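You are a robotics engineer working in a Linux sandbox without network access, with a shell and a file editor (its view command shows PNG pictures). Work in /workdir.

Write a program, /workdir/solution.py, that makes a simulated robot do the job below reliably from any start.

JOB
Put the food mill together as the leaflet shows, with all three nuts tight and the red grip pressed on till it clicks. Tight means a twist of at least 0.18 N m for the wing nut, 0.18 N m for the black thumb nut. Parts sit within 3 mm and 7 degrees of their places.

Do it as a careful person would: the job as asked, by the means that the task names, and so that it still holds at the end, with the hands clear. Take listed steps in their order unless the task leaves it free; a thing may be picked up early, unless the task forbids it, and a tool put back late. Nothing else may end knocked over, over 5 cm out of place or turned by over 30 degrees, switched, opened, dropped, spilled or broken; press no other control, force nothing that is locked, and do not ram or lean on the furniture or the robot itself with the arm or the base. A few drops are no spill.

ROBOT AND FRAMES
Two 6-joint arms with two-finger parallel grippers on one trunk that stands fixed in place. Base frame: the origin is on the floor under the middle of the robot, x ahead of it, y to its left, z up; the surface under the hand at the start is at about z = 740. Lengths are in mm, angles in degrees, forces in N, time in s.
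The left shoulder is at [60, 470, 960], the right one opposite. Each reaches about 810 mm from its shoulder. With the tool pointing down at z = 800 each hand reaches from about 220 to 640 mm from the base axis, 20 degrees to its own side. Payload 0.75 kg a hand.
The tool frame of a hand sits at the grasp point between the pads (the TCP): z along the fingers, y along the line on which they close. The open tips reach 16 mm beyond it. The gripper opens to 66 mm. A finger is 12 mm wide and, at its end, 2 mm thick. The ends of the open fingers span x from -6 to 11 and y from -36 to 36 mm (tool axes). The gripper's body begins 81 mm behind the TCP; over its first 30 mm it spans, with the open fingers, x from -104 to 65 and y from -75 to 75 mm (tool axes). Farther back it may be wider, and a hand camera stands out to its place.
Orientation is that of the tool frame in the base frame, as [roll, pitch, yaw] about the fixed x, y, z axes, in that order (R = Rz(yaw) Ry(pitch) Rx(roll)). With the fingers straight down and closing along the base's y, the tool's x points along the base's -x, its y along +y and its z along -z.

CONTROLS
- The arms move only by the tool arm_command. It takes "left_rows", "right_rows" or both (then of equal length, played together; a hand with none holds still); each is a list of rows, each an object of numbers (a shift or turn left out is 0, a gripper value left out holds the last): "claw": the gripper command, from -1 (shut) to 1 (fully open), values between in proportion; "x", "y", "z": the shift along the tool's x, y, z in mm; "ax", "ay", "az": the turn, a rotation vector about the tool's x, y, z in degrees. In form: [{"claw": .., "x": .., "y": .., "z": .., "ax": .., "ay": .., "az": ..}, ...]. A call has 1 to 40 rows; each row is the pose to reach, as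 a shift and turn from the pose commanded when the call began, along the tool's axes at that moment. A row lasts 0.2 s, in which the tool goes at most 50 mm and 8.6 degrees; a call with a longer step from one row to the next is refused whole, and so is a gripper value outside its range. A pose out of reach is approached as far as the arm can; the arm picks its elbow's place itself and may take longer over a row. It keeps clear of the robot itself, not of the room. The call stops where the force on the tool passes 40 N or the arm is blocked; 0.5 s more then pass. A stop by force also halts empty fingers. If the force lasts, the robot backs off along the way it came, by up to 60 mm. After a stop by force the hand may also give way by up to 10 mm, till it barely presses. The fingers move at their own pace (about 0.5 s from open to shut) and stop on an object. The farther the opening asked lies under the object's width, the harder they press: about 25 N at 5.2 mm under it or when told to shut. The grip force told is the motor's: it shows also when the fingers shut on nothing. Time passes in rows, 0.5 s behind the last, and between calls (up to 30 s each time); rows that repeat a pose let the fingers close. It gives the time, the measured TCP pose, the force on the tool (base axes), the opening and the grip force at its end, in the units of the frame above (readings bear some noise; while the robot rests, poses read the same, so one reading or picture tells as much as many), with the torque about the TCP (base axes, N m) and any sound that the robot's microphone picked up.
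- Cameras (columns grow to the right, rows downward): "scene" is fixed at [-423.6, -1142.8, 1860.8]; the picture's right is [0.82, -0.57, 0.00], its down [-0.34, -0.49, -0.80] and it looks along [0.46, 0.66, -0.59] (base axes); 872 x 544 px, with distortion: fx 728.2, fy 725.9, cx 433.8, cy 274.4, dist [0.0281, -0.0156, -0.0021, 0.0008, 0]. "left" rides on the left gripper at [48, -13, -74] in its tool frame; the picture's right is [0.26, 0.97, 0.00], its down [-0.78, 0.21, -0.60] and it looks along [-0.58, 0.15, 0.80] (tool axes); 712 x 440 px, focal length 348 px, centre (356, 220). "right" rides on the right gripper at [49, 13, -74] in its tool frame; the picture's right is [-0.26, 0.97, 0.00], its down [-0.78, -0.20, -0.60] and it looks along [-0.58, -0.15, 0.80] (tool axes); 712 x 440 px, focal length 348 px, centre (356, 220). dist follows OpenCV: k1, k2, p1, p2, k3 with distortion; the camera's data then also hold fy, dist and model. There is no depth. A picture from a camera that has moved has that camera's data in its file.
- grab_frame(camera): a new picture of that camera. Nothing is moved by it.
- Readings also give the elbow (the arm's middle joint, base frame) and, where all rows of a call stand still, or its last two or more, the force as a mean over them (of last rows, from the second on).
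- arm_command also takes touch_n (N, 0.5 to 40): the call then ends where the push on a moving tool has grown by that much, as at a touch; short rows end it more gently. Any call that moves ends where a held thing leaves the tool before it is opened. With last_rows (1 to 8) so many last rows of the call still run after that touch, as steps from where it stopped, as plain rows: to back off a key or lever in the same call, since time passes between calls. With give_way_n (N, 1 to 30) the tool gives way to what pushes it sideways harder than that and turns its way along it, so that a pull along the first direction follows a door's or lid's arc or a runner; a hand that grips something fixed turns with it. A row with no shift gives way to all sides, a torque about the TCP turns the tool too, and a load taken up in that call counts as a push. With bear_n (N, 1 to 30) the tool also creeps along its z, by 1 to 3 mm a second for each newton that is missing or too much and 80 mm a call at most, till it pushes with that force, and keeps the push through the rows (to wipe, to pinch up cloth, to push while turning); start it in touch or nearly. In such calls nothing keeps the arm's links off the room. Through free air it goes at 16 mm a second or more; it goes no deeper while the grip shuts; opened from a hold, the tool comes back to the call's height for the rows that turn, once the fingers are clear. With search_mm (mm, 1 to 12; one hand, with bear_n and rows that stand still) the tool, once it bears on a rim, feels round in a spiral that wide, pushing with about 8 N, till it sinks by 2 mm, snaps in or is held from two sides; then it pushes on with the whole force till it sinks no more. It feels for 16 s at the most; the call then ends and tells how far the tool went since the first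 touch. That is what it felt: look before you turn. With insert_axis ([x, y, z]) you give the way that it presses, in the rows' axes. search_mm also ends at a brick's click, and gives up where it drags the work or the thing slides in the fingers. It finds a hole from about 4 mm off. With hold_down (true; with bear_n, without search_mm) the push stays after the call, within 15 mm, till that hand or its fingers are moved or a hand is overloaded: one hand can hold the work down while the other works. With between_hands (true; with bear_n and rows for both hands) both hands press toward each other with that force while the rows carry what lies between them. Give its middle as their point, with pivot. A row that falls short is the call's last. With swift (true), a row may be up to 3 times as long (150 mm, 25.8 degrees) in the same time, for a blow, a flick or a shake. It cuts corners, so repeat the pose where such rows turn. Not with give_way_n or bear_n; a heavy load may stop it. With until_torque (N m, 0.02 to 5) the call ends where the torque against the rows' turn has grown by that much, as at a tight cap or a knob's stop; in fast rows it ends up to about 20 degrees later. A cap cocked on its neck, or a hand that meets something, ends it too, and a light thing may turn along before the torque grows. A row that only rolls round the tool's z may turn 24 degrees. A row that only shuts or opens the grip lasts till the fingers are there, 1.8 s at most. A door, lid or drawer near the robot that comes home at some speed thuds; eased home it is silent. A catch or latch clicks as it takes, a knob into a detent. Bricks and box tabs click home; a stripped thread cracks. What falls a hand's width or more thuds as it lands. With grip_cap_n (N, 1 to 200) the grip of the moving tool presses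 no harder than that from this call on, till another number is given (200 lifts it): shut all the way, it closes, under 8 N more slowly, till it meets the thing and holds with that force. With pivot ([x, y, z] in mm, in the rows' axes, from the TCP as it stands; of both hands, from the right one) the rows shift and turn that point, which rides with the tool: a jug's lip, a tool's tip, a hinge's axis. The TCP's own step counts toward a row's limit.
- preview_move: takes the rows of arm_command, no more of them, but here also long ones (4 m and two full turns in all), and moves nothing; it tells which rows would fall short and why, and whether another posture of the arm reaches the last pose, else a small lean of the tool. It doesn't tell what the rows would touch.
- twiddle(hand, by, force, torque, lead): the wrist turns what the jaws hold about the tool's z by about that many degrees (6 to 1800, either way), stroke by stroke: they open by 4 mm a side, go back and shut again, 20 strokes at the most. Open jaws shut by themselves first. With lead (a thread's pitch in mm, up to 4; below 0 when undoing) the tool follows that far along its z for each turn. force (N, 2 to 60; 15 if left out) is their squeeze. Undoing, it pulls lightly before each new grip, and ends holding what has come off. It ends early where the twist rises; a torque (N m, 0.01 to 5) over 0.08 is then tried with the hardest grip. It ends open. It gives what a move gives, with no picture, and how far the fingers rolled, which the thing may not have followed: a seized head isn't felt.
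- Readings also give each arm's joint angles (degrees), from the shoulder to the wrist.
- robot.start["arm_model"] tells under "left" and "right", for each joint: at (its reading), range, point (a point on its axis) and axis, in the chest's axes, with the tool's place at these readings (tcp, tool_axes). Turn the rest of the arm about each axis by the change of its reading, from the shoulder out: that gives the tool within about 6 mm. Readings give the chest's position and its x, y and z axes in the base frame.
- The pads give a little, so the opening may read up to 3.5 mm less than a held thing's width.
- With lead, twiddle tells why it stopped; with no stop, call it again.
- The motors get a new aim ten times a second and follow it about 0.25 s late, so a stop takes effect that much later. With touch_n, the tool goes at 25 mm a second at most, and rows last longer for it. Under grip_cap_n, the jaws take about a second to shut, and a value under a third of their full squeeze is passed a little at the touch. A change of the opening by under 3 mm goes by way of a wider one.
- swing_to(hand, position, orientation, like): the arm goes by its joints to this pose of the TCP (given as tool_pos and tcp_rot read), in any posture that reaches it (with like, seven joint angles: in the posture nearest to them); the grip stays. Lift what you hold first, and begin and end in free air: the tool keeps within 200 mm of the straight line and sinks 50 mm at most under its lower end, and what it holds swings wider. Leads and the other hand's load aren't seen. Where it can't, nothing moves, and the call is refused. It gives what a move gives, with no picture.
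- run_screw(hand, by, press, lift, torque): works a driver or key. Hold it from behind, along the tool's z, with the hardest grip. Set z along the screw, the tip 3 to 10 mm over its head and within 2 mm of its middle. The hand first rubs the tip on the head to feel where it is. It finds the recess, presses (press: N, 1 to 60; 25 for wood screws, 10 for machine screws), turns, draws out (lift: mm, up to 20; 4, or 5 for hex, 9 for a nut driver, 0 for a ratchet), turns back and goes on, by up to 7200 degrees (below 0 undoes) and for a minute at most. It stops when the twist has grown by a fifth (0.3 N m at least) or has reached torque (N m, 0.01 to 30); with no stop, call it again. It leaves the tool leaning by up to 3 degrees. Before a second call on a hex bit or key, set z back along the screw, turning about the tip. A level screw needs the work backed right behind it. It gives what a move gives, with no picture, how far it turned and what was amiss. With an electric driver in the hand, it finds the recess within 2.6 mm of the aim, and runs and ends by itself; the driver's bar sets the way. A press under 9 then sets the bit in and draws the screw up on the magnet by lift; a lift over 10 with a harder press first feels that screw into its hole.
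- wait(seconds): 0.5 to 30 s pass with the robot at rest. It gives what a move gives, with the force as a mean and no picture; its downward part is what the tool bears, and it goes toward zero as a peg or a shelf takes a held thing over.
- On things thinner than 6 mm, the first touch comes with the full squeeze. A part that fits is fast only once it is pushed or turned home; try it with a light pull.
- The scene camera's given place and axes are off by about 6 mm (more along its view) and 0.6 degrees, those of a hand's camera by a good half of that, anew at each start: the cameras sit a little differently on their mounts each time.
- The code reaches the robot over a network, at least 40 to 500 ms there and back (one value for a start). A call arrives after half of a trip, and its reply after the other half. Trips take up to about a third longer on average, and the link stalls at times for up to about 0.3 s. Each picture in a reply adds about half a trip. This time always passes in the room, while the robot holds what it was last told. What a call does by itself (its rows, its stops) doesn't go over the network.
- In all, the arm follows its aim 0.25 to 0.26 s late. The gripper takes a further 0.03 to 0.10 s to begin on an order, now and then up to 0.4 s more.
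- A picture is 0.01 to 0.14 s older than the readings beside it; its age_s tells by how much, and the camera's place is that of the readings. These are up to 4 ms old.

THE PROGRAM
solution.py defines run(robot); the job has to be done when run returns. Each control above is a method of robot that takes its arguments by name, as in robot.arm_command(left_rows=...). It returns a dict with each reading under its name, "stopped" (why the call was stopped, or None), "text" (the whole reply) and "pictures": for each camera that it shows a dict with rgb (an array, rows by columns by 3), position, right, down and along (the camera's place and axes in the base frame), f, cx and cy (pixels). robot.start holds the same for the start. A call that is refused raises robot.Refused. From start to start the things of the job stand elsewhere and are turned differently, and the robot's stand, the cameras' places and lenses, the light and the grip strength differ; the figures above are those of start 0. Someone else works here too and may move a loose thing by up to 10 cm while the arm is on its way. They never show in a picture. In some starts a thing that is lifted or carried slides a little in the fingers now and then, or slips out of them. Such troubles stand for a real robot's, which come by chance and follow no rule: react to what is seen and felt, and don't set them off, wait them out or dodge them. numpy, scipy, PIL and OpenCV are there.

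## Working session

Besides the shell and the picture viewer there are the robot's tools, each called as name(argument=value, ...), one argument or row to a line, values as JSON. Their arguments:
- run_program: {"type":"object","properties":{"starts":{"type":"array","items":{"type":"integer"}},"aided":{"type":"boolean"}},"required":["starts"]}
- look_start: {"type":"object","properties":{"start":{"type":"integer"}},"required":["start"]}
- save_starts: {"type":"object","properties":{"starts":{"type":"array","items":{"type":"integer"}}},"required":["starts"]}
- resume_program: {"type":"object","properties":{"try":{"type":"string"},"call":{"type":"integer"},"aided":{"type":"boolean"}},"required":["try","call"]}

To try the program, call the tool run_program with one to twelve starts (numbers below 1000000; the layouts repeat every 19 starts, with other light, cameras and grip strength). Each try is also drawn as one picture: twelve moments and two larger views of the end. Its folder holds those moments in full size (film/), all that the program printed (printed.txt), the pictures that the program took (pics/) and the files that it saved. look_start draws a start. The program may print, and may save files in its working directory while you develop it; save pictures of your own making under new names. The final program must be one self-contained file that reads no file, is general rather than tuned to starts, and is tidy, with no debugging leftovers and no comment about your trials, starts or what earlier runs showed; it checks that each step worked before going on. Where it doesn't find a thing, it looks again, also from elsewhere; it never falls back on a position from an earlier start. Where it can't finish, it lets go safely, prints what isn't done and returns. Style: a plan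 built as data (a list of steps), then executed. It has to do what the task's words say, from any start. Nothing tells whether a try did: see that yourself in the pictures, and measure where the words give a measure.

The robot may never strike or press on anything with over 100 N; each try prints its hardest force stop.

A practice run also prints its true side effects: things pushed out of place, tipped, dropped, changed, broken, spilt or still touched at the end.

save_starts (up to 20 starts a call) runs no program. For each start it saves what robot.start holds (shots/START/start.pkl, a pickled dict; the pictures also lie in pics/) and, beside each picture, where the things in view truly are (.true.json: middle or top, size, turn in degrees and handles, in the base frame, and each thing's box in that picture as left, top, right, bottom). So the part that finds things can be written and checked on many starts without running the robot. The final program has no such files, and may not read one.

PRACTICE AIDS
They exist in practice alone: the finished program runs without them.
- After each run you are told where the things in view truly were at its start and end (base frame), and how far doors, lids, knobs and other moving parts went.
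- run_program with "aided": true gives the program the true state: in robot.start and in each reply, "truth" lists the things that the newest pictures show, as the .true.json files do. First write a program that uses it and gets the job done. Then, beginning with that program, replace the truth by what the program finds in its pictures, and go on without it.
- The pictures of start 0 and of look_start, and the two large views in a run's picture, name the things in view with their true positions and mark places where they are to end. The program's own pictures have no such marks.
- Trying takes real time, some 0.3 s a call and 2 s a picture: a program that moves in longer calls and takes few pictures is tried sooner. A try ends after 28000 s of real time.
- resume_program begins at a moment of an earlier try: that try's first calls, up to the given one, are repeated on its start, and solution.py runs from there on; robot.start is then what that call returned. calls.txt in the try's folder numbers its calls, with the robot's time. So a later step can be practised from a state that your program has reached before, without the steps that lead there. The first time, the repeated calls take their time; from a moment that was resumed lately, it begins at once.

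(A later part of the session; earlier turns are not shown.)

```bash
cd /workdir; cat src/a_geometry.py src/b_shapes.py
```

```text
"""Puts the food mill together.

The parts are found by fitting their outlines to the pictures of the two hand cameras. The same
fits calibrate the arms, whose readings are some degrees off. PLAN, at the end, lists the steps.
"""
import re
from collections import namedtuple
from dataclasses import dataclass
from functools import cache, cached_property
from itertools import product

import cv2
import numpy as np
from scipy.ndimage import gaussian_filter
from scipy.optimize import least_squares
from scipy.spatial import ConvexHull
from scipy.spatial.distance import cdist
from scipy.spatial.transform import Rotation

TABLE_Z = 740.0
SIDES = {"left": 1, "right": -1}
X, Y, Z = np.eye(3)


class Trouble(Exception):
    """A step, or one attempt at it, did not work."""


class Slipped(Trouble):
    """What a hand held has left it."""


# ---------------------------------------------------------------- poses (4 x 4 matrices; mm)

def unit(v):
    return v / np.maximum(np.linalg.norm(v, axis=-1, keepdims=True), 1e-12)


def rotation(vector):
    return cv2.Rodrigues(np.asarray(vector, float))[0]


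def rotation_vector(matrix):
    return Rotation.from_matrix(matrix[:3, :3]).as_rotvec()


def frame(place=(0, 0, 0), axes=None):
    pose = np.eye(4)
    pose[:3, 3] = place
    if axes is not None:
        pose[:3, :3] = axes
    return pose


def shift(x=0.0, y=0.0, z=0.0):
    return frame((x, y, z))


def turn(axis, degrees):
    return frame(axes=rotation(axis * np.radians(degrees)))


def inverse(pose):
    return np.linalg.inv(pose)


def apply(pose, points):
    return np.asarray(points, float) @ pose[:3, :3].T + pose[:3, 3]


def carried(poses, points):
    """The points, placed by each of a stack of poses."""
    return points @ poses[..., :3, :3].swapaxes(-1, -2) + poses[..., None, :3, 3]


def nudged(pose, step):
    """The pose shifted by step[:3] and turned about its own origin by step[3:] (outer axes)."""
    return frame(pose[:3, 3] + step[:3], rotation(step[3:]) @ pose[:3, :3])


def difference(pose, start):
    return np.r_[pose[:3, 3] - start[:3, 3], rotation_vector(pose[:3, :3] @ start[:3, :3].T)]


def lever(arm):
    """Carries a small shift and turn over to a point that lies `arm` farther on."""
    matrix = np.eye(6)
    matrix[:3, 3:] = np.cross(arm, np.eye(3))
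    return matrix


def spread(mm, degrees):
    return np.r_[np.broadcast_to(mm, 3), np.radians(np.broadcast_to(degrees, 3))]


def angle_between(a, b):
    return np.degrees(np.arccos(np.clip(unit(a) @ unit(b), -1, 1)))


def tilt(pose):
    return angle_between(pose[:3, 2], Z)


def heading(vector):
    return np.degrees(np.arctan2(vector[1], vector[0]))


def wrapped(degrees, period=360):
    return (degrees + period / 2) % period - period / 2


def levelled(pose):
    """The pose stood upright by the shortest turn."""
    axis = unit(np.cross(pose[:3, 2], Z) + 1e-9 * X)
    return nudged(pose, np.r_[0, 0, 0, axis * np.radians(tilt(pose))])


@cache
def spins(step):
    return np.array([turn(Z, yaw) for yaw in range(0, 360, step)])


DOWN = turn(Y, 180)


def pointing(yaw, pitch=0.0):
    """Tool axes: fingers down, then leaning by pitch towards yaw, with the camera behind them."""
    return turn(Z, yaw) @ turn(Y, -pitch) @ DOWN


# ---------------------------------------------------------------- the arms' kinematics

ELBOW_OFFSET, UPPER_ARM, FOREARM, HAND = 59.55, 300.0, 300.0, 199.8
JOINT_RANGE = np.radians([[-170, -100, 35, -168, 13, -172], [170, 67, 170, 168, 122, 172]])
EASY_RANGE = np.radians([[-150, -85, 52, -130, 30, -150], [150, 55, 150, 130, 110, 150]])


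def shoulder(side):
    return np.array([60.0, 470.0 * side, 960.0])


def forward(side, q):
    """The tool's pose, and a point on and the axis of each joint."""
    links = ((0, 0, 0), (0, 0, 0), (ELBOW_OFFSET, 0, UPPER_ARM), (0, 0, 0), (0, 0, FOREARM), (0, 0, 0))
    place, axes, points, directions = shoulder(side), np.eye(3), [], []
    for link, axis, angle in zip(links, (-side * Z, Y, Y, -side * Z, Y, -side * Z), q):
        place = place + axes @ link
        points.append(place)
        directions.append(axes @ axis)
        axes = axes @ rotation(axis * angle)
    return frame(place + HAND * axes[:, 2], axes), np.array(points), np.array(directions)


def backward(side, tool):
    """Joint angles (elbow up) for a pose of the tool, or for a stack of poses; the nearest if out of reach."""
    x, y, z = np.moveaxis(tool[..., :3, 3] - HAND * tool[..., :3, 2] - shoulder(side), -1, 0)
    upper, crook = np.hypot(ELBOW_OFFSET, UPPER_ARM), np.arctan2(ELBOW_OFFSET, UPPER_ARM)
    bend = np.arccos(np.clip((x * x + y * y + z * z - upper ** 2 - FOREARM ** 2) / (2 * upper * FOREARM), -1, 1))
    swing = np.arctan2(y, x)
    slope = np.arctan2(np.hypot(x, y), z) - np.arctan2(FOREARM * np.sin(bend), upper + FOREARM * np.cos(bend)) + bend
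    x, y, z = np.moveaxis(tool[..., :3, :3], (-2, -1), (0, 1))
    out, across = x * np.cos(swing) + y * np.sin(swing), y * np.cos(swing) - x * np.sin(swing)
    under, along = out * np.cos(slope) - z * np.sin(slope), out * np.sin(slope) + z * np.cos(slope)
    return np.stack([-side * swing, slope - bend - crook, bend + crook, -side * np.arctan2(across[2], under[2]),
                     np.arccos(np.clip(along[2], -1, 1)), -side * np.arctan2(along[1], -along[0])], -1)


def jacobian(place, points, directions):
    return np.vstack([np.cross(directions, place - points).T, directions.T])


def weight_torques(tool, points, directions):
    """Roughly what the arm's own weight asks of each joint (N m)."""
    masses = ((2, 0.8, (points[1] + points[2]) / 2), (3, 0.8, (points[2] + points[4]) / 2),
              (6, 1.0, points[4] + 80 * tool[:3, 2]))
    return sum((np.arange(6) < upto) * -9.81e-3 * kg * jacobian(at, points, directions)[2] for upto, kg, at in masses)


# ---------------------------------------------------------------- shapes

def ring(radius, z, count=32, at=(0, 0)):
    angles = (np.arange(count) + 0.5) * 2 * np.pi / count
    radius *= 1 + np.pi ** 2 / (3 * count ** 2)
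    return np.c_[at[0] + radius * np.cos(angles), at[1] + radius * np.sin(angles), np.full(count, float(z))]


def lathe(*profile, count=24, at=(0, 0)):
    return np.vstack([ring(radius, z, count, at) for radius, z in profile])


def prism(corners, low, high):
    return np.array([(x, y, z) for z in (low, high) for x, y in corners], float)


def block(x0, x1, y0, y1, z0, z1):
    return prism([(x0, y0), (x1, y0), (x1, y1), (x0, y1)], z0, z1)


def arc(x, y, radius, start, end, count):
    return [(x + radius * np.cos(a), y + radius * np.sin(a)) for a in np.radians(np.linspace(start, end, count))]


def rod(start, end, radius):
    start, end = np.array(start, float), np.array(end, float)
    across = np.linalg.svd([end - start])[2][1:]
    rim = ring(radius, 0, 8)[:, :2] @ across
    return np.vstack([start + rim, end + rim])


def closed(points):
    return np.vstack([points, points[:1]])


Solid = namedtuple("Solid", "corners planes")


class Shape:
    """Convex solids, with points along their edges and along lines on their upper faces.

    `holes` are lines on the underside. `masses` hide and collide like the solids but have no edges
    worth fitting. Without `creases` only the contour of the solids counts.
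    """

    def __init__(self, solids=(), lines=(), masses=(), holes=(), spacing=1.5, creases=True):
        self.solids, edges = [], []
        for number, corners in enumerate([*solids, *masses]):
            hull = ConvexHull(corners)
            planes = hull.equations
            distinct = np.unique(planes.round(4) + 0.0, axis=0, return_index=True)[1]
            self.solids.append(Solid(corners, planes[distinct]))
            for face, neighbours in enumerate(hull.neighbors):
                for corner, other in enumerate(neighbours):
                    if other > face and planes[face, :3] @ planes[other, :3] < 0.9999:
                        ends = corners[np.delete(hull.simplices[face], corner)]
                        edges.append([*ends.ravel(), *planes[face, :3], *planes[other, :3], number < len(solids)])
        edges += [[*a, *b, *face, *face, 2] for face, group in ((Z, lines), (-Z, holes))
                  for line in group for a, b in zip(line[:-1], line[1:])]
        edges = np.array(edges, float)
        counts = np.ceil(np.linalg.norm(edges[:, 3:6] - edges[:, :3], axis=1) / spacing).astype(int)
        rows = np.repeat(edges, counts, axis=0)
        steps = (rows[:, 3:6] - rows[:, :3]) / np.repeat(counts, counts)[:, None]
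        points = rows[:, :3] + steps * (np.concatenate([np.arange(n) for n in counts]) + 0.5)[:, None]
        self.cloud = points[np.unique(np.round(points / (2 * spacing)), axis=0, return_index=True)[1]]
        self.corners = np.vstack([solid.corners for solid in self.solids])
        self.middles = np.array([solid.corners.mean(0) for solid in self.solids])
        self.radii = np.array([cdist([middle], solid.corners).max() for middle, solid in zip(self.middles, self.solids)])
        self.half = np.ptp(self.corners, axis=0) / 2
        self.middle = self.corners.min(0) + self.half
        self.radius = cdist([self.middle], self.corners).max()
        drawn = rows[:, 12] > 0
        self.points, self.steps, self.faces = points[drawn], steps[drawn], (rows[drawn, 6:9], rows[drawn, 9:12])
        self.sharp = creases & ((self.faces[0] * self.faces[1]).sum(1) < 0.8) | (rows[drawn, 12] == 2)

    def hides(self, points, eye, margin):
        """Which of the points the shape, grown by margin, hides from the eye."""
        rays, offsets = points - eye, self.middles - eye
        lengths, towards = (rays * rays).sum(1), offsets @ rays.T
        along = np.clip(towards / lengths, 0, 1)
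        passing = ((offsets * offsets).sum(1)[:, None] + along * (along * lengths - 2 * towards)
                   < (self.radii[:, None] + max(margin, 0)) ** 2)
        covered = np.zeros(len(points), bool)
        for number in np.flatnonzero(passing.any(1)):
            planes, near = self.solids[number].planes, passing[number]
            slope = planes[:, :3] @ rays[near].T + 1e-9
            cut = (margin - planes[:, :3] @ eye - planes[:, 3])[:, None] / slope
            covered[near] |= np.where(slope < 0, cut, 0).max(0) < np.where(slope > 0, cut, 1).min(0).clip(None, 1)
        return covered

    def visible(self, eye):
        """The edge points that show from the eye."""
        front, back = (((eye - self.points) * face).sum(1) > 0 for face in self.faces)
        shown = np.flatnonzero((front != back) | (front & self.sharp))
        return shown[~self.hides(self.points[shown], eye, -0.25)]

    def gap(self, points, most):
        """How near the points come to the shape; `most` if they stay farther off."""
        points = points[(abs(points - self.middle) < self.half + max(most, 0)).all(1)]
        if not len(points):
            return most
        passing = cdist(self.middles, points) < self.radii[:, None] + max(most, 0)
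        for number in np.flatnonzero(passing.any(1)):
            planes = self.solids[number].planes
            most = min(most, (planes[:, :3] @ points[passing[number]].T + planes[:, 3:]).max(0).min())
        return most


LEDGE_Z, RIM_Z, STUD_Y, STUD_TOP = 44.0, 112.0, 106.0, 132.0
BOARD_TOP, CRANK_ARM = 9.0, 68.0
PEG_PLACE = shift(30.4, 75.4, BOARD_TOP)


def hopper_shape(with_rings=True):
    """Its origin is on the table under its axis; x runs along the handle."""
    solids, masses = [block(117, 173.5, -10.3, 10.3, 99, 110)], [block(95, 117, -7, 7, 102, 107)]
    for s in (-1, 1):
        solids += [block(-12.6, 12.6, s * 97.5, s * 118, 108.8, RIM_Z),
                   lathe((2.8, RIM_Z), (2.8, STUD_TOP - 0.8), (2.1, STUD_TOP), count=16, at=(0, s * STUD_Y))]
    for way in np.array([(1, 1), (1, -1), (-1, 1), (-1, -1)]):
        solids.append(lathe((6.7, 0), (6.7, 8.7), count=16, at=85 * way))
        masses += [rod((*way * 85, 9), (*way * 80, 58), 3), rod((*way * 80, 58), (*way * 58, 86), 3)]
    wall = ((94, RIM_Z - 0.5), (97.5, RIM_Z - 0.5), (52.3, 48), (55, 42))
    masses += [np.array([(r * np.cos(a), r * np.sin(a), z) for a in np.radians([k, k + 15]) for r, z in wall])
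               for k in range(0, 360, 15)]
    lines = [ring(98, RIM_Z, 128), ring(93.3, RIM_Z, 128), ring(51.3, LEDGE_Z, 64), ring(44.8, LEDGE_Z, 64)]
    return Shape(solids, [closed(line) for line in lines if with_rings], masses, spacing=2.5)


def paddle_shape():
    rim = np.c_[arc(0, 0, 46.2, 0, 302, 49), np.linspace(1, 20.5, 49)]
    inner = rim * (0.27, 0.27, 1)
    blade = [np.vstack([np.maximum(piece[k:k + 5] - drop * Z, (-50, -50, 0)) for piece in (rim, inner) for drop in (0.7, 2.2)])
             for k in range(0, 48, 4)]
    return Shape([lathe((12, 0), (12, 22.3)), lathe((5.8, 22.3), (5.8, 77)), block(-3.9, 3.9, -3.9, 3.9, 77, 90),
                  lathe((2.8, 90), (2.8, 101.2), (2, 102), count=16)], [np.vstack([inner[0], rim, inner[-1]])], blade)


def wing_nut_shape():
    wing = ((7.4, 0.8), (14.9, 7.2), (16, 9.6), (15.2, 16.3), (9.2, 16.8), (5.1, 8.8))
    wings = [np.array([(s * x, y, z) for x, z in wing for y in (-1.85, 1.85)]) for s in (-1, 1)]
    return Shape([lathe((6.8, 0), (7, 8.3))] + wings, [closed(ring(3.3, 8.3, 16))], holes=[closed(ring(3.3, 0, 16))], spacing=1)


def leaflet_shape():
    """Its origin is the middle of its lower edge; it leans back along x."""
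    sheet = apply(turn(Y, 26), block(0, 2, -210, 210, 0, 295))
    return Shape([sheet], masses=[np.vstack([sheet * (1, 0.7, 0.95) + (2, 0, 0), block(8, 193, -147, 147, 0, 2)])], spacing=8)


def finger_shape(side):
    """One finger of a shut hand, in the tool frame."""
    def section(z, x0, x1, y0, y1):
        return [(x, side * y, z) for x in (x0, x1) for y in (y0, y1)]

    tip, middle = section(16, -2.5, 7.6, 0.4, 1.4), section(-16, -13.5, 14, 2.2, 14.8)
    knee, root = section(-36, -20.4, 18, 3.2, 23), section(-62, -27, 27, 3, 27)
    return Shape([np.array(tip + middle)], masses=[np.array(middle + knee), np.array(knee + root + section(-48, -27, 27, 3, 27))],
                 creases=False)


SHAPES = {
    "board": Shape([prism(arc(91.5, 141.5, 13.5, 0, 90, 5) + arc(-91.5, 141.5, 13.5, 90, 180, 5)
                          + arc(-91.5, -141.5, 13.5, 180, 270, 5) + arc(91.5, -141.5, 13.5, 270, 360, 5), 0, BOARD_TOP)],
                   spacing=5),
    "peg": Shape([lathe((6.5, 0), (6.5, 17))]),
    "leaflet": leaflet_shape(),
    "hopper": hopper_shape(),
    "disc": Shape([lathe((50.1, 0), (50.1, 3.2), count=64), lathe((6.9, 3.2), (6.9, 18.2), (5.9, 19.2))]),
    "paddle": paddle_shape(),
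    "sleeve": Shape([lathe((10.8, 0), (10.8, 42), count=32)], [closed(ring(6.5, 42))], holes=[closed(ring(6.5, 0))]),
    "bar": Shape([block(-118.2, 118.2, -11.1, 11.1, 0, 7.8)],
                 [closed(ring(6.5, 7.8))] + [closed(ring(3.5, 7.8, 16, (x, 0))) for x in (-STUD_Y, STUD_Y)]),
    "wing nut": wing_nut_shape(),
    "crank": Shape([block(-9.9, 9.9, -9.9, 9.9, 0, 14.2), prism([(9.9, 7.8), (9.9, -7.8)] + arc(69, 0, 7.8, -90, 90, 9), 0, 8.3),
                    lathe((3.85, 8.3), (3.85, 23.4), (2.9, 24.4), count=16, at=(CRANK_ARM, 0))],
                   [closed(block(-4.35, 4.35, -4.35, 4.35, 0, 14.2)[4:])]),
    "thumb nut": Shape([lathe((12.6, 0), (12.6, 12.4), (12.2, 14.4), (8, 16.7), (3, 17.3), count=32)],
                       holes=[closed(ring(3.3, 0, 16))]),
    "grip": Shape([lathe((9.5, 0), (9.5, 16.8)), lathe((9.5, 16.8), (13.3, 23.6), (13.6, 31), (8.9, 38.2), count=32)]),
}
FITTINGS = hopper_shape(with_rings=False)
WHOLE_MILL = Shape(masses=[lathe((102, 0), (102, RIM_Z + 2)), block(-18, 18, -124, 124, RIM_Z, 139), lathe((13, RIM_Z), (13, 156))],
                   spacing=5)
FINGERS = {side: finger_shape(side) for side in (-1, 1)}
PALM = Shape(masses=[block(-30, 30, -80, 80, -125, -77), block(-32, 32, -44, 44, -230, -125),
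                     block(-109, -27, -30, 30, -165, -77), block(27, 70, -30, 30, -114, -58)], spacing=5)
HAND_CORNERS = np.vstack([PALM.corners, FINGERS[1].corners[:8]])
PALM_POINTS = np.array([(x, y, -77) for x, y in [*product((-28, 0, 28), (-78, -52, -26, 0, 26, 52, 78)),
                                                 *product((-107, -80, -54), (-28, 0, 28))]]
                       + [(x, y, -58) for x, y in product((29, 48, 68), (-28, 0, 28))], float)
TURNING_HAND = Shape(masses=[lathe((25, 16), (58, -62)), lathe((76, -58), (76, -77)), lathe((113, -77), (113, -200))], spacing=5)
STAND_X, STAND_Z = 186.0, 846.0
TABLE = Shape(masses=[block(100, 950, -800, 800, TABLE_Z - 50, TABLE_Z)], spacing=500), np.eye(4)
ROOM = Shape(masses=[block(-300, STAND_X, -800, 800, 600, STAND_Z),
                     block(-40, 165, 370, 570, 800, 1010), block(-40, 165, -570, -370, 800, 1010),
                     block(100, 950, 660, 800, 600, 1500), block(900, 950, -800, 800, 600, 1500)], spacing=500), np.eye(4)


def fingers(tool, opening):
    return [(FINGERS[side], tool @ shift(y=side * opening / 2)) for side in (-1, 1)]


def hand(tool, opening):
    return fingers(tool, opening) + [(PALM, tool)]


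def clearance(movers, fixed, most):
    """The least gap between two lists of (shape, pose), if that is under `most`."""
    apart = cdist(*([apply(pose, shape.middle) for shape, pose in group] for group in (movers, fixed)))
    apart -= np.add.outer(*([shape.radius for shape, _ in group] for group in (movers, fixed)))
    for first, second in np.argwhere(apart < most):
        (shape, pose), (other, place) = movers[first], fixed[second]
        between = inverse(place) @ pose
        most = shape.gap(apply(inverse(between), other.cloud), other.gap(apply(between, shape.cloud), most))
    return most
```

```bash
cd /workdir; cat src/e_survey.py; cat dev/trace.py; cat dev/rv.py; cat dev/tr.sh; ls
```

```text
# ---------------------------------------------------------------- calibration

@dataclass(eq=False)
class Thing:
    name: str
    kind: str
    pose: np.ndarray = None       # in the base frame; None while it is not found or is in a hand
    last_seen: np.ndarray = None
    fitted: bool = False          # whether it has its place in the mill

    @property
    def shape(self):
        return SHAPES[self.kind]

    @property
    def middle(self):
        return apply(self.pose, self.shape.middle)


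VIEW_DOUBT = spread(0.3, 0.07)
STANDING_DOUBT = spread((100, 100, 0.1), (0.03, 0.03, 30))


def stood(pose):
    return frame((*pose[:2, 3], TABLE_Z)) @ turn(Z, heading(pose[:3, 0]))


def scenery(things, but=()):
    return [(thing.shape, thing.pose) for thing in things if thing.pose is not None and thing not in but]


def fit_mount(arm, views):
    """Shifts the camera on its mount till the fingers' contour lies round what is dark in all these views."""
    bright = np.percentile([view.rgb.max(2) for view in views], 80, axis=0).astype(np.uint8)
    dark = cv2.threshold(bright, 0, 1, cv2.THRESH_BINARY_INV | cv2.THRESH_OTSU)[1]
    for patch in cv2.findContours(dark, cv2.RETR_EXTERNAL, cv2.CHAIN_APPROX_SIMPLE)[0]:
        cv2.fillConvexPoly(dark, cv2.convexHull(patch), 1)
    outside = cv2.distanceTransform(1 - dark, cv2.DIST_L2, 5) - cv2.distanceTransform(dark, cv2.DIST_L2, 5)
    view = views[0]
    contour = np.vstack([view.outline(*finger, past_fingers=False).points for finger in fingers(view.tool, view.opening)])

    def misses(step):
        return np.r_[sampled(outside, view.project(contour - view.tool[:3, :3] @ step)[None])[0], step / 5]

    arm.errors[18:21] += least_squares(misses, np.zeros(3), lambda step: np.transpose(
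        [misses(step + axis / 2) - misses(step - axis / 2) for axis in np.eye(3)]), loss="soft_l1").x
    for view in views:
        view.place()


def calibrate(arms, views, things, reaches, by_colour=False):
    """Fits the arms' errors and the poses of things that stand on the table to all views at once.

    Returns how well each thing was matched.
    """
    doubts = [ARM_DOUBT] * len(arms) + [STANDING_DOUBT] * len(things) + [VIEW_DOUBT] * len(views)
    ends = np.cumsum([len(doubt) for doubt in doubts])
    slots = {owner: slice(end - len(doubt), end) for owner, doubt, end in zip([*arms, *things, *views], doubts, ends)}
    weights = np.concatenate(doubts) ** -2.0
    for reach in reaches:
        offsets = ([arm.errors for arm in arms] + [difference(thing.pose, stood(thing.pose)) for thing in things]
                   + [view.slack for view in views])
        normal, pull = np.diag(weights), -weights * np.concatenate(offsets)
        tallies = {thing: np.zeros(2) for thing in things}
        for view in views:
            hand, tool = fingers(view.tool, view.opening), view.tool[:3, 3]
            targets = [(None, *finger, [other]) for finger, other in zip(hand, hand[::-1])]
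            targets += [(thing, thing.shape, thing.pose, scenery(things, but=[thing])) for thing in things]
            for thing, shape, pose, cover in targets:
                outline, middle = view.outline(shape, pose, cover, past_fingers=thing is not None), apply(pose, shape.middle)
                rows = np.zeros((6, len(weights)))
                rows[:, slots[view.arm]][:, -6:] = -lever(middle - view.eye) @ np.kron(np.eye(2), view.tool[:3, :3])
                if thing is None:
                    matrix, vector, _ = view.measure(outline, middle, min(reach, 3))
                else:
                    matrix, vector, counts = view.measure(outline, middle, reach, by_colour)
                    tallies[thing] += counts
                    rows[:, slots[thing]] = lever(middle - pose[:3, 3])
                    rows[:, slots[view]] = -lever(middle - tool)
                    rows[:, slots[view.arm]] -= lever(middle - tool) @ view.arm.tool_slopes(view.joints)
                blur = np.linalg.inv(np.eye(6) + matrix * np.r_[[0.12] * 3, [0.15 / shape.radius] * 3] ** 2)
                normal += rows.T @ blur @ matrix @ rows
                pull += rows.T @ blur @ vector
        change = np.linalg.solve(normal, pull)
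        for arm in arms:
            arm.errors = arm.errors + change[slots[arm]]
        for thing in things:
            thing.pose = nudged(thing.pose, change[slots[thing]])
        for view in views:
            view.slack = view.slack + change[slots[view]]
            view.place()
    return [share(tally) for tally in tallies.values()]


# ---------------------------------------------------------------- finding things

CELL = 4.0
CELLS = np.stack(np.meshgrid(np.arange(180, 900, CELL), np.arange(-660, 660, CELL), indexing="ij"), -1)


def over_cells(z):
    return np.dstack([CELLS, np.broadcast_to(z, CELLS.shape[:2])])


def at_cells(values, points):
    index = np.rint((points[..., :2] - CELLS[0, 0]) / CELL).astype(int).clip(0, np.array(values.shape) - 1)
    return values[index[..., 0], index[..., 1]]


def distance_from(marked):
    return CELL * cv2.distanceTransform(np.uint8(~marked), cv2.DIST_L2, 5)


def painted(bodies, values):
    """Over the CELLS: the value of the last of these convex bodies that stands over each."""
    image = np.zeros(CELLS.shape[:2], np.float32)
    for corners, value in zip(bodies, values):
        cv2.fillConvexPoly(image, cv2.convexHull(np.int32(np.rint((corners[:, 1::-1] - CELLS[0, 0, ::-1]) / CELL))), value)
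    return image


def footprint(things):
    return painted([apply(pose, shape.corners) for shape, pose in things], [1] * len(things)) > 0


def heights(things):
    solids = sorted((apply(pose, solid.corners) for shape, pose in things for solid in shape.solids), key=lambda c: c[:, 2].max())
    return painted(solids, [corners[:, 2].max() for corners in solids]).clip(TABLE_Z)


def guess_board(views, side):
    """The place on this side where a board covers most blue and least wood."""
    cells = over_cells(TABLE_Z + BOARD_TOP)
    votes = sum(sampled(np.float32(view.grounds[1] - 0.5 * view.grounds[0]), view.project(cells)) * view.shows(cells) for view in views)
    offsets, found = np.mgrid[-50:51, -50:51].transpose(1, 2, 0) * CELL, []
    for yaw in range(0, 180, 6):
        inside = (abs(offsets @ turn(Z, yaw)[:2, :2]) < (105, 155)).all(-1)
        scores = cv2.filter2D(votes, -1, np.float32(inside), borderType=cv2.BORDER_CONSTANT) * (CELLS[..., 1] * side > 0)
        found.append((scores.max(), yaw, *CELLS.reshape(-1, 2)[scores.argmax()]))
    _, yaw, x, y = max(found)
    return frame((x, y, TABLE_Z)) @ turn(Z, yaw)


RIM = Shape(lines=[closed(ring(radius, RIM_Z, 64)) for radius in (93.3, 98)], masses=[lathe((20, 50), (20, 60))], spacing=5)
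ON_TABLE = spread((20, 20, 0.7), (0.15, 0.15, 10))


def showing(views, point, count, others=()):
    """The views that show what lies round this point, the nearest first."""
    around = point + grid(15, 15)
    views = [view for view in views if (view.shows(around) & ~hidden(around, view.eye, others)).mean() > 0.7]
    return sorted(views, key=lambda view: np.linalg.norm(view.eye - point))[:count]


def find_hopper(views, near, half):
    """The rim gives its place, the red handle its rough heading, and the fittings round the rim the fine one."""
    pose, = scan(views, RIM, [frame((*near, TABLE_Z))], grid(half, 5), 5, 1)
    pose = align(views, RIM, pose, ON_TABLE, 4).pose
    handle = np.linspace((125, 0, 108), (165, 0, 108), 5)
    handles = np.array([apply(pose @ turn(Z, yaw), handle) for yaw in range(0, 360, 2)])
    red = sum((sampled(np.float32(view.red), view.project(handles)) * view.shows(handles)).sum(1) for view in views)
    return fit_hopper(views, pose @ turn(Z, 2 * np.convolve(np.tile(red, 3), np.ones(5), "same")[180:360].argmax()), 4)


def fit_hopper(views, pose, within, others=()):
    shape, doubt = SHAPES["hopper"], spread((3 * within, 3 * within, 0.7), (0.2, 0.2, 1.5))
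    first = align(views, shape, stood(pose), doubt, within, others)
    turned, = scan(views, FITTINGS, [first.pose @ turn(Z, yaw) for yaw in np.arange(-8, 8.1, 0.8)], np.zeros((1, 3)), 1.5, 1, others)
    second = align(views, shape, stood(turned), doubt, 1.2, others)
    return second if second.share > first.share + 0.004 else first


def find_leaflet(views, others):
    poses = [frame((700, 0, TABLE_Z)) @ turn(Z, yaw) for yaw in range(-15, 16, 3)]
    shifts = grid(300, 8)
    found = scan(views, SHAPES["leaflet"], poses, shifts[abs(shifts[:, 0]) < 150], 8, 3, others)
    return max((align(views, SHAPES["leaflet"], pose, ON_TABLE, 8, others) for pose in found), key=lambda fit: fit.share * fit.length)


def ground(points, boards):
    """The height of the table, or of a board, under each point."""
    on_board = sum((abs(apply(inverse(pose), points)[..., :2]) < (105, 155)).all(-1) for _, pose in boards)
    return TABLE_Z + BOARD_TOP * (on_board > 0)


def clutter(views, boards, others):
    """Over the CELLS: how well the views agree that something lies there, and whether any shows it."""
    cells = over_cells(ground(over_cells(TABLE_Z), boards) + 5)
    odds, total = np.zeros((2, *CELLS.shape[:2]))
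    for view in views:
        (brightness, warmth, _), on_board = cv2.split(view.colours()), view.silhouette(boards)
        odd = view.red.copy()
        for area, bare, way in zip((~on_board, on_board), view.grounds, (-1, 1)):
            if (area & bare).sum() > 300:
                odd |= area & ((way * (warmth - np.median(warmth[area & bare])) > 0.27)
                               | (brightness < np.median(brightness[area & bare]) - 0.8))
        edge = grown(on_board, 3) & ~grown(on_board, -5)
        seen = 1 - (grown(view.silhouette(others), 3) | edge & ~grown(grown(odd, -2), 2))
        weight = view.shows(cells) * 1e7 / np.linalg.norm(cells - view.eye, axis=-1) ** 3
        odds += weight * sampled(np.float32(grown(odd, 1) * seen), view.project(cells))
        total += weight * sampled(np.float32(seen), view.project(cells))
    return odds / (total + 0.05), total > 0.1


def table_top(bare, leaflet):
    """The CELLS of the table, but for those under and behind the leaflet."""
    rows, columns = (np.flatnonzero(bare.sum(axis) * CELL > 150) for axis in (1, 0))
    top = np.zeros(bare.shape, bool)
    top[rows[0] + 1:rows[-1], columns[0] + 2:columns[-1] - 1] = True
    local = apply(inverse(leaflet), over_cells(TABLE_Z))
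    return top & ((local[..., 0] < -4) | (abs(local[..., 1]) > 235))




# ======== development trace (not part of the final program)
import os, pickle, time, functools, traceback
np.set_printoptions(precision=1, suppress=True, linewidth=200)
_log, _S = open("trace.txt", "w", buffering=1), dict(n=0, depth=0, pend=[], hold=0, bench=None, fits=[], truth=[], t=0, pic=0)
os.makedirs("ov", exist_ok=True)
def say(*a): print(f"[{_S['n']:4d} {_S['t']:4.0f}s]", *a, file=_log)
def _d(a, b): d = difference(a, b); return np.r_[d[:3], np.degrees(d[3:])]
def _flush():
    b = _S["bench"]
    for n, v, held in _S["pend"]:
        items = b.scenery() + ([(v.arm.load.shape, v.tool @ v.arm.grip)] if v.arm.load else [])
        im = cv2.resize(v.rgb, None, fx=2, fy=2, interpolation=cv2.INTER_CUBIC)
        for i, (sh, p) in enumerate(items):
            for x, y in (v.outline(sh, p, items[:i] + items[i + 1:]).pixels * 2 + .5).clip(-50, 5000): cv2.circle(im, (int(x * 4), int(y * 4)), 3, (0, 255, 0), -1, cv2.LINE_AA, 2)
        cv2.imwrite(f"ov/{n:04d}.jpg", im[:, :, ::-1], [1, 85])
    _S["pend"] = []
_call = Link.call
def _mycall(self, control, **kw):
    if not _S["hold"] and _S["pend"]: _flush()
    _S["n"] += 1
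    r = _call(self, control, **kw)
    _S["t"] = r.get("time", _S["t"])
    if r.get("stopped") and "torque grew" not in r["stopped"]: say("STOP", r["stopped"][:150])
    for l in r.get("text", "").splitlines():
        if l.startswith("heard"): say(l)
    if "approached as far" in r.get("text", ""): say("FAR", [l for l in r["text"].splitlines() if "approached as far" in l][0][:400])
    for h in SIDES:
        if f"{h}_force" in r and np.linalg.norm(r[f"{h}_force"]) > 22: say("force", h, r[f"{h}_force"])
    if r.get("truth"): _S["truth"] = r["truth"]
    return r
Link.call = _mycall
_look = Arm.look
def _mylook(self):
    v = _look(self); b = _S["bench"]
    if b.top is not None: _S["pend"].append((_S["n"], v, None))
    pickle.dump(dict(arm=self.name, joints=v.joints, opening=v.opening, tool=v.tool, camera=v.camera, focal=v.focal, centre=v.centre, rgb=cv2.imencode(".png", v.rgb)[1], truth=_S["truth"],
                     things={n: t.pose for n, t in b.things.items()}, load=self.load and (self.load.name, self.grip, self.taken), errors=self.errors), open(f"ov/{_S['n']:04d}.pkl", "wb"))
    return v
Arm.look = _mylook
_align = align
def align(*a, **k):
    f = _align(*a, **k); _S["fits"].append(f); return f
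def _shares(): return " ".join(f"{f.share:.2f}" for f in _S["fits"][-7:]) + (f" len{_S['fits'][-1].length:.0f}" if _S["fits"] else "")
def _wrap(owner, name, before=None, after=None, hold=False):
    fn = getattr(owner, name) if owner else globals()[name]
    @functools.wraps(fn)
    def w(*a, **k):
        s = before(*a, **k) if before else None
        if after: _S["fits"] = []
        _S["hold"] += hold
        try: r = fn(*a, **k)
        finally: _S["hold"] -= hold
        if after: after(s, r, *a, **k)
        return r
    setattr(owner, name, w) if owner else globals().__setitem__(name, w)
def _way(w): return f"{w.arm.name} cost {w.cost:.1f} hold {w.hold.height} tilt {tilt(w.start @ w.grasp @ DOWN):.0f}->{tilt(w.target @ w.grasp @ DOWN):.0f} open {w.opening:.0f}/{w.release:.0f} to {w.target[:3, 3]} t{tilt(w.target):.0f}"
_NM = {'disc': 'disc', 'paddle': 'paddle', 'bar': 'bridge', 'crank': 'mill crank', 'grip': 'grip', 'sleeve': 'sleeve', 'thumb nut': 'thumb', 'wing nut': 'wing'}
def _true(p):
    T = [t for t in _S["truth"] if _NM[p.kind] in t["name"]]
    if not T or p.pose is None: return ""
    P = apply(p.pose, p.shape.corners); c = (P.min(0) + P.max(0)) / 2; t = min(T, key=lambda t: np.linalg.norm(t["centre"] - c))
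    return f"| true-off {c - t['centre']} tilt {t['tilt']} z {t['foot_top_z']}"
_bf = best_fit
def best_fit(fits, **k):
    if traceback.extract_stack()[-2].name == "inspect": _S["ins"] = " ".join(f"{f.share:.2f}" for f in fits) + f" len{fits[0].length:.0f}"
    return _bf(fits, **k)
_wrap(Bench, "views_of", None, lambda s, r, b, p, *a: len(r) < 2 and say(" views", len(r)) or len(r) == 2 and angle_between(r[0].eye - p, r[1].eye - p) < 30 and say(f" parallax {angle_between(r[0].eye - p, r[1].eye - p):.0f}"), hold=True); _wrap(Bench, "survey", hold=True)
_wrap(Bench, "locate", lambda b, p: p.pose, lambda s, r, b, p: say("locate", p.name, p.pose[:3, 3], f"t{tilt(p.pose):.0f}", s is not None and _d(p.pose, s), _shares(), _true(p)))
_wrap(Bench, "search", lambda b, p: say("SEARCH", p.name))
_wrap(Bench, "seek_mill", lambda b: say("SEEK hopper"))
_wrap(Bench, "check_grip", lambda b, a: a.grip, lambda s, r, b, a: say(" grip", f"o{a.opening:.1f}", _d(a.grip @ shift(z=a.hold.height), s @ shift(z=a.hold.height)), _shares()))
_wrap(Bench, "refit_mill", lambda b, *a: b.hopper.pose, lambda s, r, b, *a: say(" mill", r, _d(b.hopper.pose, s), _shares()))
_wrap(Bench, "track_mill", lambda b, *a: b.hopper.pose, lambda s, r, b, *a: say(" track", r, _d(b.hopper.pose, s), _shares()))
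_wrap(Bench, "track_swing", lambda b, *a: b.hopper.pose, lambda s, r, b, *a: say(" swing", _d(b.hopper.pose, s), b.hopper.pose[:2, 3], round(heading(b.hopper.pose[:3, 0])), _shares()))
_wrap(Bench, "refit_on_mill", lambda b, v, p, *a, **k: p.pose, lambda s, r, b, v, p, *a, **k: say(" on mill", p.name, _d(p.pose, s), _shares()))
_wrap(None, "take", lambda b, p, w: say("take", p.name, _way(w)))
_wrap(None, "slide_hopper", lambda b, P: say("slide", P[0, :2, 3], round(heading(P[0, :3, 0])), P[-1, :2, 3], round(heading(P[-1, :3, 0]))))
_wrap(None, "lower", None, lambda s, r, a, seat, *x: say(f" lower -> {(inverse(seat) @ a.tool() @ a.grip)[2, 3]:.1f}", "F", a.read("force")))
_wrap(None, "let_go", lambda a, o: say(" let go", a.load.name, (a.tool() @ a.grip)[:3, 3], f"t{tilt(a.tool() @ a.grip):.0f}"))
_wrap(None, "inspect", None, lambda s, r, b, p, *a: say(" inspect", p.name, r is not None and _d(r, np.eye(4)), _S.pop("ins", ""), _true(p)))
_wrap(None, "recover", lambda b, t: say("TROUBLE", repr(t), "".join(f" <{f.name}:{f.lineno}" for f in traceback.extract_tb(t.__traceback__)[::-1][:6])))
_wrap(Arm, "roll", None, lambda s, r, a, d, *x, **k: d > 0 and say(f"  roll {d:.0f} {r} z {a.tool()[2, 3] - TABLE_Z:.1f} o {a.opening:.1f} T {a.read('wrist_torque')[2]:.2f} F {a.read('force')}"))
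_wrap(Arm, "glide", None, lambda s, r, a, t, *x: traceback.extract_stack()[-3].name == "move" and say("   low", _d(a.tool() @ a.grip, t @ a.grip), f"z {(a.tool() @ a.grip)[2, 3] - TABLE_Z:.1f} F", a.read("force")))
_wrap(Arm, "play", None, lambda s, r, a, *x: traceback.extract_stack()[-3].name == "press" and say("   press", (a.tool() @ a.grip)[:3, 3], f"t{tilt(a.tool() @ a.grip):.1f} o{a.opening:.1f} F", a.read("force"), a.read("wrist_torque")))
_wrap(Arm, "settle", None, lambda s, r, a, p, t, *x, **k: say(" settle", apply(a.tool(), p) - t))
_wrap(None, "calibrate", None, lambda s, r, *a, **k: say("calibrate", np.round(r, 2).tolist()))
_wrap(Bench, "find_loose", None, lambda s, r, b, v: say("found", [(p.name, None if p.pose is None else (p.pose[:2, 3].round().tolist(), round(tilt(p.pose)))) for p in b.loose()]))
_carry_out = carry_out
def carry_out(bench, step):
    k = [s.title for s in PLAN].index(step.title)
    say(f"==== {k} {step.title} (cpu {time.process_time():.0f})")
    pickle.dump(dict(n=_S["n"], top=bench.top, things={n: (t.pose, t.fitted) for n, t in bench.things.items()}, arms=[(a.errors, a.aim, a.adrift, a.given_mount) for a in bench.arms]), open(f"state{k}.pkl", "wb"))
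    return _carry_out(bench, step)
RESUME = None
LAST = 99
def run(robot):
    first = 0
    if RESUME:
        st = pickle.load(open(f"/workdir/runs/{RESUME[0]}/state{RESUME[1]}.pkl", "rb")); first = RESUME[1]; _S["n"] = st["n"]
        robot.start["pictures"] = {h: dict(position=[0, 0, 0], right=X, down=Y, along=Z) for h in SIDES}
    bench = _S["bench"] = Bench(robot)
    if RESUME:
        bench.top = st["top"]
        for n, (p, f) in st["things"].items(): bench.things[n].pose, bench.things[n].fitted = p, f
        for a, s in zip(bench.arms, st["arms"]): a.errors, a.aim, a.adrift, a.given_mount = s
    try:
        for step in PLAN[first:LAST]:
            if not carry_out(bench, step):
                carry_out(bench, PLAN[-1]); print("NOT DONE:", step.title); return
        print("DONE", _S["n"], "calls", round(_S["t"]), "s, cpu", round(time.process_time()))
    except Exception:
        say(traceback.format_exc()); print(traceback.format_exc()[-600:])
    finally:
        _flush()
# replay of views recorded by trace.py
import sys,glob,pickle
sys.path.insert(0,'/workdir/dev')
from load import *
import load
np.set_printoptions(precision=2,suppress=True,linewidth=200)
class FakeArm:
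    def __init__(s,d): s.d=d; s.opening=d['opening']; s.name=d['arm']; s.side=SIDES[s.name]
    def joints(s): return s.d['joints']
    def tool_at(s,j): return s.d['tool']
    def mount(s): return inverse(s.d['tool'])@s.d['camera']
def rdir(run): return glob.glob(f'/workdir/runs/{run}')[0]
def rview(run,n):
    d=pickle.load(open(f'{rdir(run)}/ov/{n:04d}.pkl','rb'))
    v=View(dict(rgb=cv2.imdecode(d['rgb'],1),f=d['focal'],cx=d['centre'][0]+.5,cy=d['centre'][1]+.5),FakeArm(d))
    return v,d
def rbench(run,n):
    v,d=rview(run,n)
    b=Bench.__new__(Bench)
    kinds = {"left board": "board", "right board": "board", "peg": "peg", "leaflet": "leaflet", "hopper": "hopper", **PARTS}
    st=max((pickle.load(open(f,'rb')) for f in glob.glob(rdir(run)+'/state*.pkl')),key=lambda s:s['n'] if s['n']<=n else -1)
    b.things={k:Thing(k,kind,d['things'][k],None,st['things'][k][1]) for k,kind in kinds.items()}
    b.hopper=b.things['hopper']; b.top=st['top']; b.failures=0; b.shunned=[]; b.random=np.random.default_rng(0)
    a=v.arm; a.load=None; held=[]
    if d['load']:
        a.load=b.things[d['load'][0]]; a.grip,a.taken=d['load'][1:3]; held=[(a.load.shape,v.tool@a.grip)]
        a.hold=min(KINDS[a.load.kind].holds,key=lambda h:abs(h.width-a.opening))
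    b.arms=[a]
    return b,v,held,d
def dd(a,b): d=difference(a,b); return np.r_[d[:3],np.degrees(d[3:])]
def draw(v,items,sc=2):
    im=cv2.resize(v.rgb,None,fx=sc,fy=sc,interpolation=cv2.INTER_CUBIC)
    for i,(sh,p) in enumerate(items):
        for x,y in (v.outline(sh,p,items[:i]+items[i+1:]).pixels*sc+(sc-1)/2).clip(-50,5000): cv2.circle(im,(int(x*4),int(y*4)),3,(0,255,0),-1,cv2.LINE_AA,2)
    return im
import os
def pair(run,last):
    prev=max(int(f[:4]) for f in os.listdir(rdir(run)+'/ov') if int(f[:4])<last)
    b,v,held,d=rbench(run,last); return b,[rview(run,prev)[0],v],d
def lines(run,pat):
    import re
    return [(int(l[1:5]),l) for l in open(rdir(run)+'/trace.txt') if re.search(pat,l)]
def fbench(run,n):
    "a bench with real Arm objects; the other arm parked"
    b,v,held,d=rbench(run,n)
    st=max((pickle.load(open(f,'rb')) for f in glob.glob(rdir(run)+'/state*.pkl')),key=lambda s:s['n'] if s['n']<=n else -1)
    class L: pass
    link=L(); link.reading={}; link.clicked=False; arms=[]
    for name,s in zip(SIDES,st['arms']):
        a=Arm.__new__(Arm); a.link,a.name,a.side=link,name,SIDES[name]; a.errors,a.aim,a.adrift,a.given_mount=s; a.load=a.hold=a.origin=a.taken=a.grip=None
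        q=d['joints'] if name==d['arm'] else a.joints_for(frame((270,480*a.side,1080))@DOWN)
        T=forward(a.side,q)[0]
        link.reading.update({f'{name}_tool_pos':T[:3,3],f'{name}_tcp_rot':Rotation.from_matrix(T[:3,:3]).as_euler('xyz',degrees=True),f'{name}_opening':d['opening'] if name==d['arm'] else 66})
        if name==d['arm']:
            me=a
            if v.arm.load: a.load,a.hold,a.grip,a.taken=v.arm.load,v.arm.hold,v.arm.grip,v.arm.taken
        arms.append(a)
    b.arms,b.link=arms,link
    return b,me,v
#!/bin/bash
# tr.sh RUN FROMSTEP [TOSTEP] : compact trace
awk -v a="==== $2 " -v b="==== ${3:-99} " 'index($0,a){p=1} index($0,b){p=0} p' /workdir/runs/$1/trace.txt | grep -v "${EXCL:-  low \| roll }" | sed -E 's/\] [0-9. ]*([0-9]\.[0-9]+ len[0-9]*)/] \1/; s/  +/ /g; s/\[ /[/g' | cut -c1-${W:-175}
data
dev
pics
runs
shots
solution.py
src
src_old
start0
```

```bash
cd /workdir; ls runs | tail -14; EXCL=XXX dev/tr.sh '033*108' 11 | head -90
```

```text
032_start91
032_start92
033_start100
033_start102
033_start108
033_start79
033_start85
033_start86
033_start89
033_start93
033_start94
033_start95
033_start97
033_start99
[547 1197s] ==== 11 press the grip on (cpu 101)
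[553 1214s] locate grip [273. -129.4 740.8] t0 [-0.4 -1.5 0.5 -0.5 0.1 0.8] 0.56 len844 | true-off [3. 1.8 0.9] tilt 0 z [740.0, 778.0]
[553 1214s] take grip right cost 0.4 hold 27 tilt 14->14 open 43/43 to [418.1 -15.5 873.4] t1
[557 1223s] settle [-0.6 -0.7 -0. ]
[560 1227s] grip o26.7 [0.1 0.3 -0.1 -0.1 0.9 0.1] 0.57 len553
[563 1232s] grip o26.7 [-0.1 0. 0.3 -0.1 0.3 0. ] 0.66 len552
[563 1232s] track True [-1.5 -1.7 0.5 0. 0.4 -0.7] 0.33 len1068
[563 1232s] on mill crank [0.2 0.7 0. -0. -0. 0.6] 0.33 len830
[566 1235s] grip o26.7 [-0. -0. 0.1 0. -0.1 -0. ] 0.65 len555
[566 1235s] track True [0.4 -0.1 -0. -0.1 0. -0.3] 0.30 len867
[566 1235s] on mill crank [0.2 -0.4 0. -0. 0. 0.3] 0.39 len748
[567 1237s] settle [-0.2 0.5 0.9]
[568 1239s] low [1.1 0.5 2.6 0.3 -0.2 0.1] z 147.3 F [1.8 1.8 6.3]
[569 1240s] low [4.2 3.1 10.6 1.1 -1.3 0.1] z 146.3 F [0.1 -0.3 11.4]
[570 1242s] low [2.2 1.5 4. 0.7 -0.6 0.1] z 146.3 F [-5.4 -8.6 1.3]
[571 1244s] low [0.4 1.5 4.1 0.5 -0.3 0.1] z 146.4 F [8.5 10.9 0.3]
[572 1246s] low [-0.7 1.3 3.9 0.5 -0.3 -0. ] z 146.2 F [-9. -11.3 2.5]
[573 1247s] low [2.4 0.5 3.7 0.5 -0.3 -0.1] z 146.0 F [4.5 5. 8.2]
[574 1248s] low [1.6 3.8 3.8 0.8 -0.7 0.1] z 146.1 F [-0.1 0.5 7.9]
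[575 1250s] low [0.8 0.4 4.1 0.3 -0.4 0.2] z 146.4 F [-9.4 -12.5 1.1]
[576 1252s] low [1.9 1.4 4.1 0.4 -0.4 0.1] z 146.4 F [11.5 14.4 1.9]
[577 1254s] low [-1.5 2.5 4.1 0.5 -0.1 0.2] z 146.4 F [-10. -11. 0.2]
[578 1255s] low [1.7 -1. 4. -0. -0.4 -0. ] z 146.3 F [-2.6 -4.3 4.7]
[579 1257s] low [-0. 1.9 4. 0.3 -0.4 0. ] z 146.3 F [10.3 15. 2. ]
[580 1259s] low [-0.6 0.4 4.1 0.4 -0.1 0.3] z 146.3 F [-10.1 -12.2 1.6]
[581 1261s] low [3.3 -0.1 4. 0.5 -0.7 -0.1] z 146.3 F [11.4 14.5 1.6]
[582 1262s] low [-0.5 -0.3 -0.6 0. -0.1 -0. ] z 147.2 F [-9.8 -11.7 -2.1]
[583 1264s] low [1.7 0.7 3.9 0.6 -0.4 -0.1] z 146.2 F [-1.3 -2.1 6.3]
[584 1266s] low [0.6 0.1 -0. 0.2 -0.3 -0. ] z 147.8 F [12.1 13.7 -1.7]
[585 1268s] low [1.8 0.9 4.3 0.5 -0.5 -0.1] z 146.6 F [2. 2.8 7.9]
[586 1269s] low [-1.1 -0.3 -0.9 0.1 0. 0.1] z 146.9 F [-11.2 -12.5 -0.6]
[587 1270s] low [0.8 0.4 4.2 0.2 -0.5 0.1] z 146.4 F [-7. -9.1 2.4]
[588 1272s] low [0.3 0.7 1. 0.1 -0.1 0.2] z 148.8 F [7.4 9.5 -3.2]
[589 1274s] low [1.7 1.7 3.9 0.6 -0.6 0.1] z 146.2 F [3. 3.8 8.4]
[590 1277s] low [0.4 1. 0.7 0.3 -0. 0.1] z 148.4 F [5.1 7.6 -5.1]
[591 1279s] low [2.9 1.1 3.7 0.6 -0.8 0. ] z 146.0 F [2.4 0.5 7.4]
[592 1280s] low [-0.7 -0.5 -0.2 0.1 0. 0.1] z 147.6 F [-9.6 -12.7 -2.6]
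[593 1281s] low [1.2 0.4 4.4 0.2 -0.4 0.1] z 146.7 F [1.3 1.3 6.8]
[594 1284s] low [0.2 1.6 -0.3 0.2 -0.2 0. ] z 147.5 F [11.8 15.5 -1.1]
[595 1285s] low [-1.1 1.7 0.6 0.4 0.1 0. ] z 142.8 F [1.1 1.9 4.2]
[596 1287s] low [-0.3 0.8 1. 0.4 0. -0.1] z 134.9 F [1.2 2.8 3.8]
[597 1288s] low [-0.4 0.5 1.5 0.2 0.1 -0.2] z 132.7 F [-1.1 -0.9 4.3]
[597 1288s] lower -> -1.0 F [-1.1 -0.9 4.3]
[598 1289s] press [416.6 -17.4 871.5] t0.3 o26.7 F [2.5 2.1 4. ] [-0.2 0.2 0. ]
[599 1290s] press [417. -17.4 871.2] t0.4 o26.7 F [2.7 3.8 4.6] [-0.2 0.3 -0. ]
[600 1290s] press [417.3 -17.2 871. ] t0.5 o26.7 F [3. 2.4 7.6] [-0.2 0.2 -0. ]
[601 1291s] press [417.6 -16.9 870.9] t0.6 o26.7 F [-0.9 -0.9 7. ] [-0.2 0.2 -0. ]
[602 1292s] press [417.9 -16.7 870.8] t0.7 o26.7 F [-1.4 -1.2 7.2] [-0.2 0.2 0. ]
[603 1293s] press [418.6 -15.9 870.7] t0.9 o26.7 F [1.9 3.4 8.6] [-0.2 0.2 -0. ]
[607 1298s] press [418. -15.9 871.2] t0.8 o0.2 F [-3.1 -5.4 -1.4] [0. -0.1 0. ]
[608 1300s] press [418. -16.1 871.4] t0.8 o0.2 F [-0.8 -0.7 0.4] [-0.2 0.1 -0. ]
[609 1300s] press [418.3 -15.6 871.5] t0.9 o0.2 F [-1.4 -0.6 1.5] [-0.3 0.1 0. ]
[610 1301s] press [419.3 -15. 871.4] t1.2 o0.2 F [1.7 3.5 2.2] [-0.3 0.1 -0. ]
[611 1302s] press [419.2 -15. 870.3] t1.2 o0.2 F [3.4 5.7 3.5] [-0.2 0.1 0. ]
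[612 1303s] press [419.2 -15. 869.8] t1.3 o0.2 F [3.1 2.7 1.3] [-0.2 0.1 0. ]
[613 1304s] press [419.5 -14.8 869.9] t1.4 o0.2 F [1.1 1. 2.7] [-0.2 0.1 0. ]
[614 1305s] press [419.8 -14.4 869.3] t1.5 o0.2 F [3.8 3.5 3.7] [-0.2 0.2 0. ]
[615 1306s] press [419.8 -14.2 868.6] t1.7 o0.2 F [2.1 3.6 3.5] [-0.2 0.1 0. ]
[619 1311s] press [419.6 -14.4 868.8] t1.6 o0.0 F [3. 3.7 -0.5] [-0.1 0.1 0. ]
[620 1312s] press [420.1 -14. 869. ] t1.8 o0.0 F [4.2 5.8 2.4] [-0.2 0.2 -0. ]
[621 1313s] press [420.2 -13.7 869. ] t1.9 o0.0 F [4.5 6.9 1.9] [-0.2 0.2 -0. ]
[622 1314s] press [420.2 -13.8 867.5] t1.9 o0.0 F [5.9 6.1 1.3] [-0.2 0.2 -0. ]
[623 1315s] press [420.4 -13.5 867.5] t2.0 o0.0 F [3. 5.7 2. ] [-0.2 0.2 -0. ]
[624 1316s] press [420.3 -13.4 866.4] t2.0 o0.0 F [5.8 6.5 1.2] [-0.2 0.2 0. ]
[625 1316s] press [420.4 -13.6 865.3] t2.1 o0.0 F [3.9 5.5 2.8] [-0.2 0.2 -0. ]
[626 1317s] press [420.2 -13.5 864.5] t2.1 o0.0 F [4.5 5.1 2.4] [-0.2 0.2 -0. ]
[627 1318s] press [420.5 -13.2 864.5] t2.2 o0.0 F [1.7 0.9 2.2] [-0.2 0.2 0. ]
[628 1319s] press [420.8 -13.3 864. ] t2.3 o0.0 F [3.6 4.6 3.7] [-0.2 0.2 0. ]
[629 1320s] press [420.7 -13.4 863.2] t2.3 o0.0 F [4.2 4.5 3.5] [-0.2 0.2 0. ]
[630 1321s] press [420.5 -13.3 861.9] t2.4 o0.0 F [3.6 4.6 3.2] [-0.2 0.1 0. ]
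[633 1325s] TROUBLE Trouble('the grip did not click') <press:1905 <insert:1928 <put_on:2079 <carry_out:2219
[639 1336s] mill True [0.5 0.5 -0.3 -0.2 0.1 0.2] 0.67 len4165
[639 1336s] on mill crank [-0.9 -0.5 0. -0. 0.1 12.9] 0.53 len1095
[639 1336s] inspect grip False 0.02 0.15 len563 
[639 1336s] SEARCH grip
[645 1346s] found [('grip', None)]
[670 1391s] mill True [0.2 1.5 -0.7 0.3 0.2 0.2] 0.63 len5869
[670 1391s] found [('grip', None)]
[698 1443s] mill True [-0.5 -0.5 0.1 -0. 0.2 0.2] 0.62 len7395
[698 1443s] found [('grip', None)]
[698 1443s] TROUBLE Trouble('the grip is not to be seen') <search:1360 <w:2294 <locate:1366 <w:2294 <choose_way:2040 <put_on:2077
[705 1464s] mill True [-1.5 -1.8 0.2 -0.2 -0.1 1. ] 0.46 len3979
[705 1464s] on mill crank [0.1 0.8 -0. -0. -0. -1.5] 0.47 len1106
[705 1464s] inspect grip False 0.06 0.11 len641 
[705 1464s] SEARCH grip
[712 1478s] found [('grip', None)]
[738 1524s] mill True [1.6 2. -0.3 0.3 -0.1 -1.2] 0.56 len5894
[738 1524s] found [('grip', None)]
[766 1576s] mill True [0. -0.3 0.2 -0. 0.1 0.1] 0.63 len7509
[766 1576s] found [('grip', None)]
```

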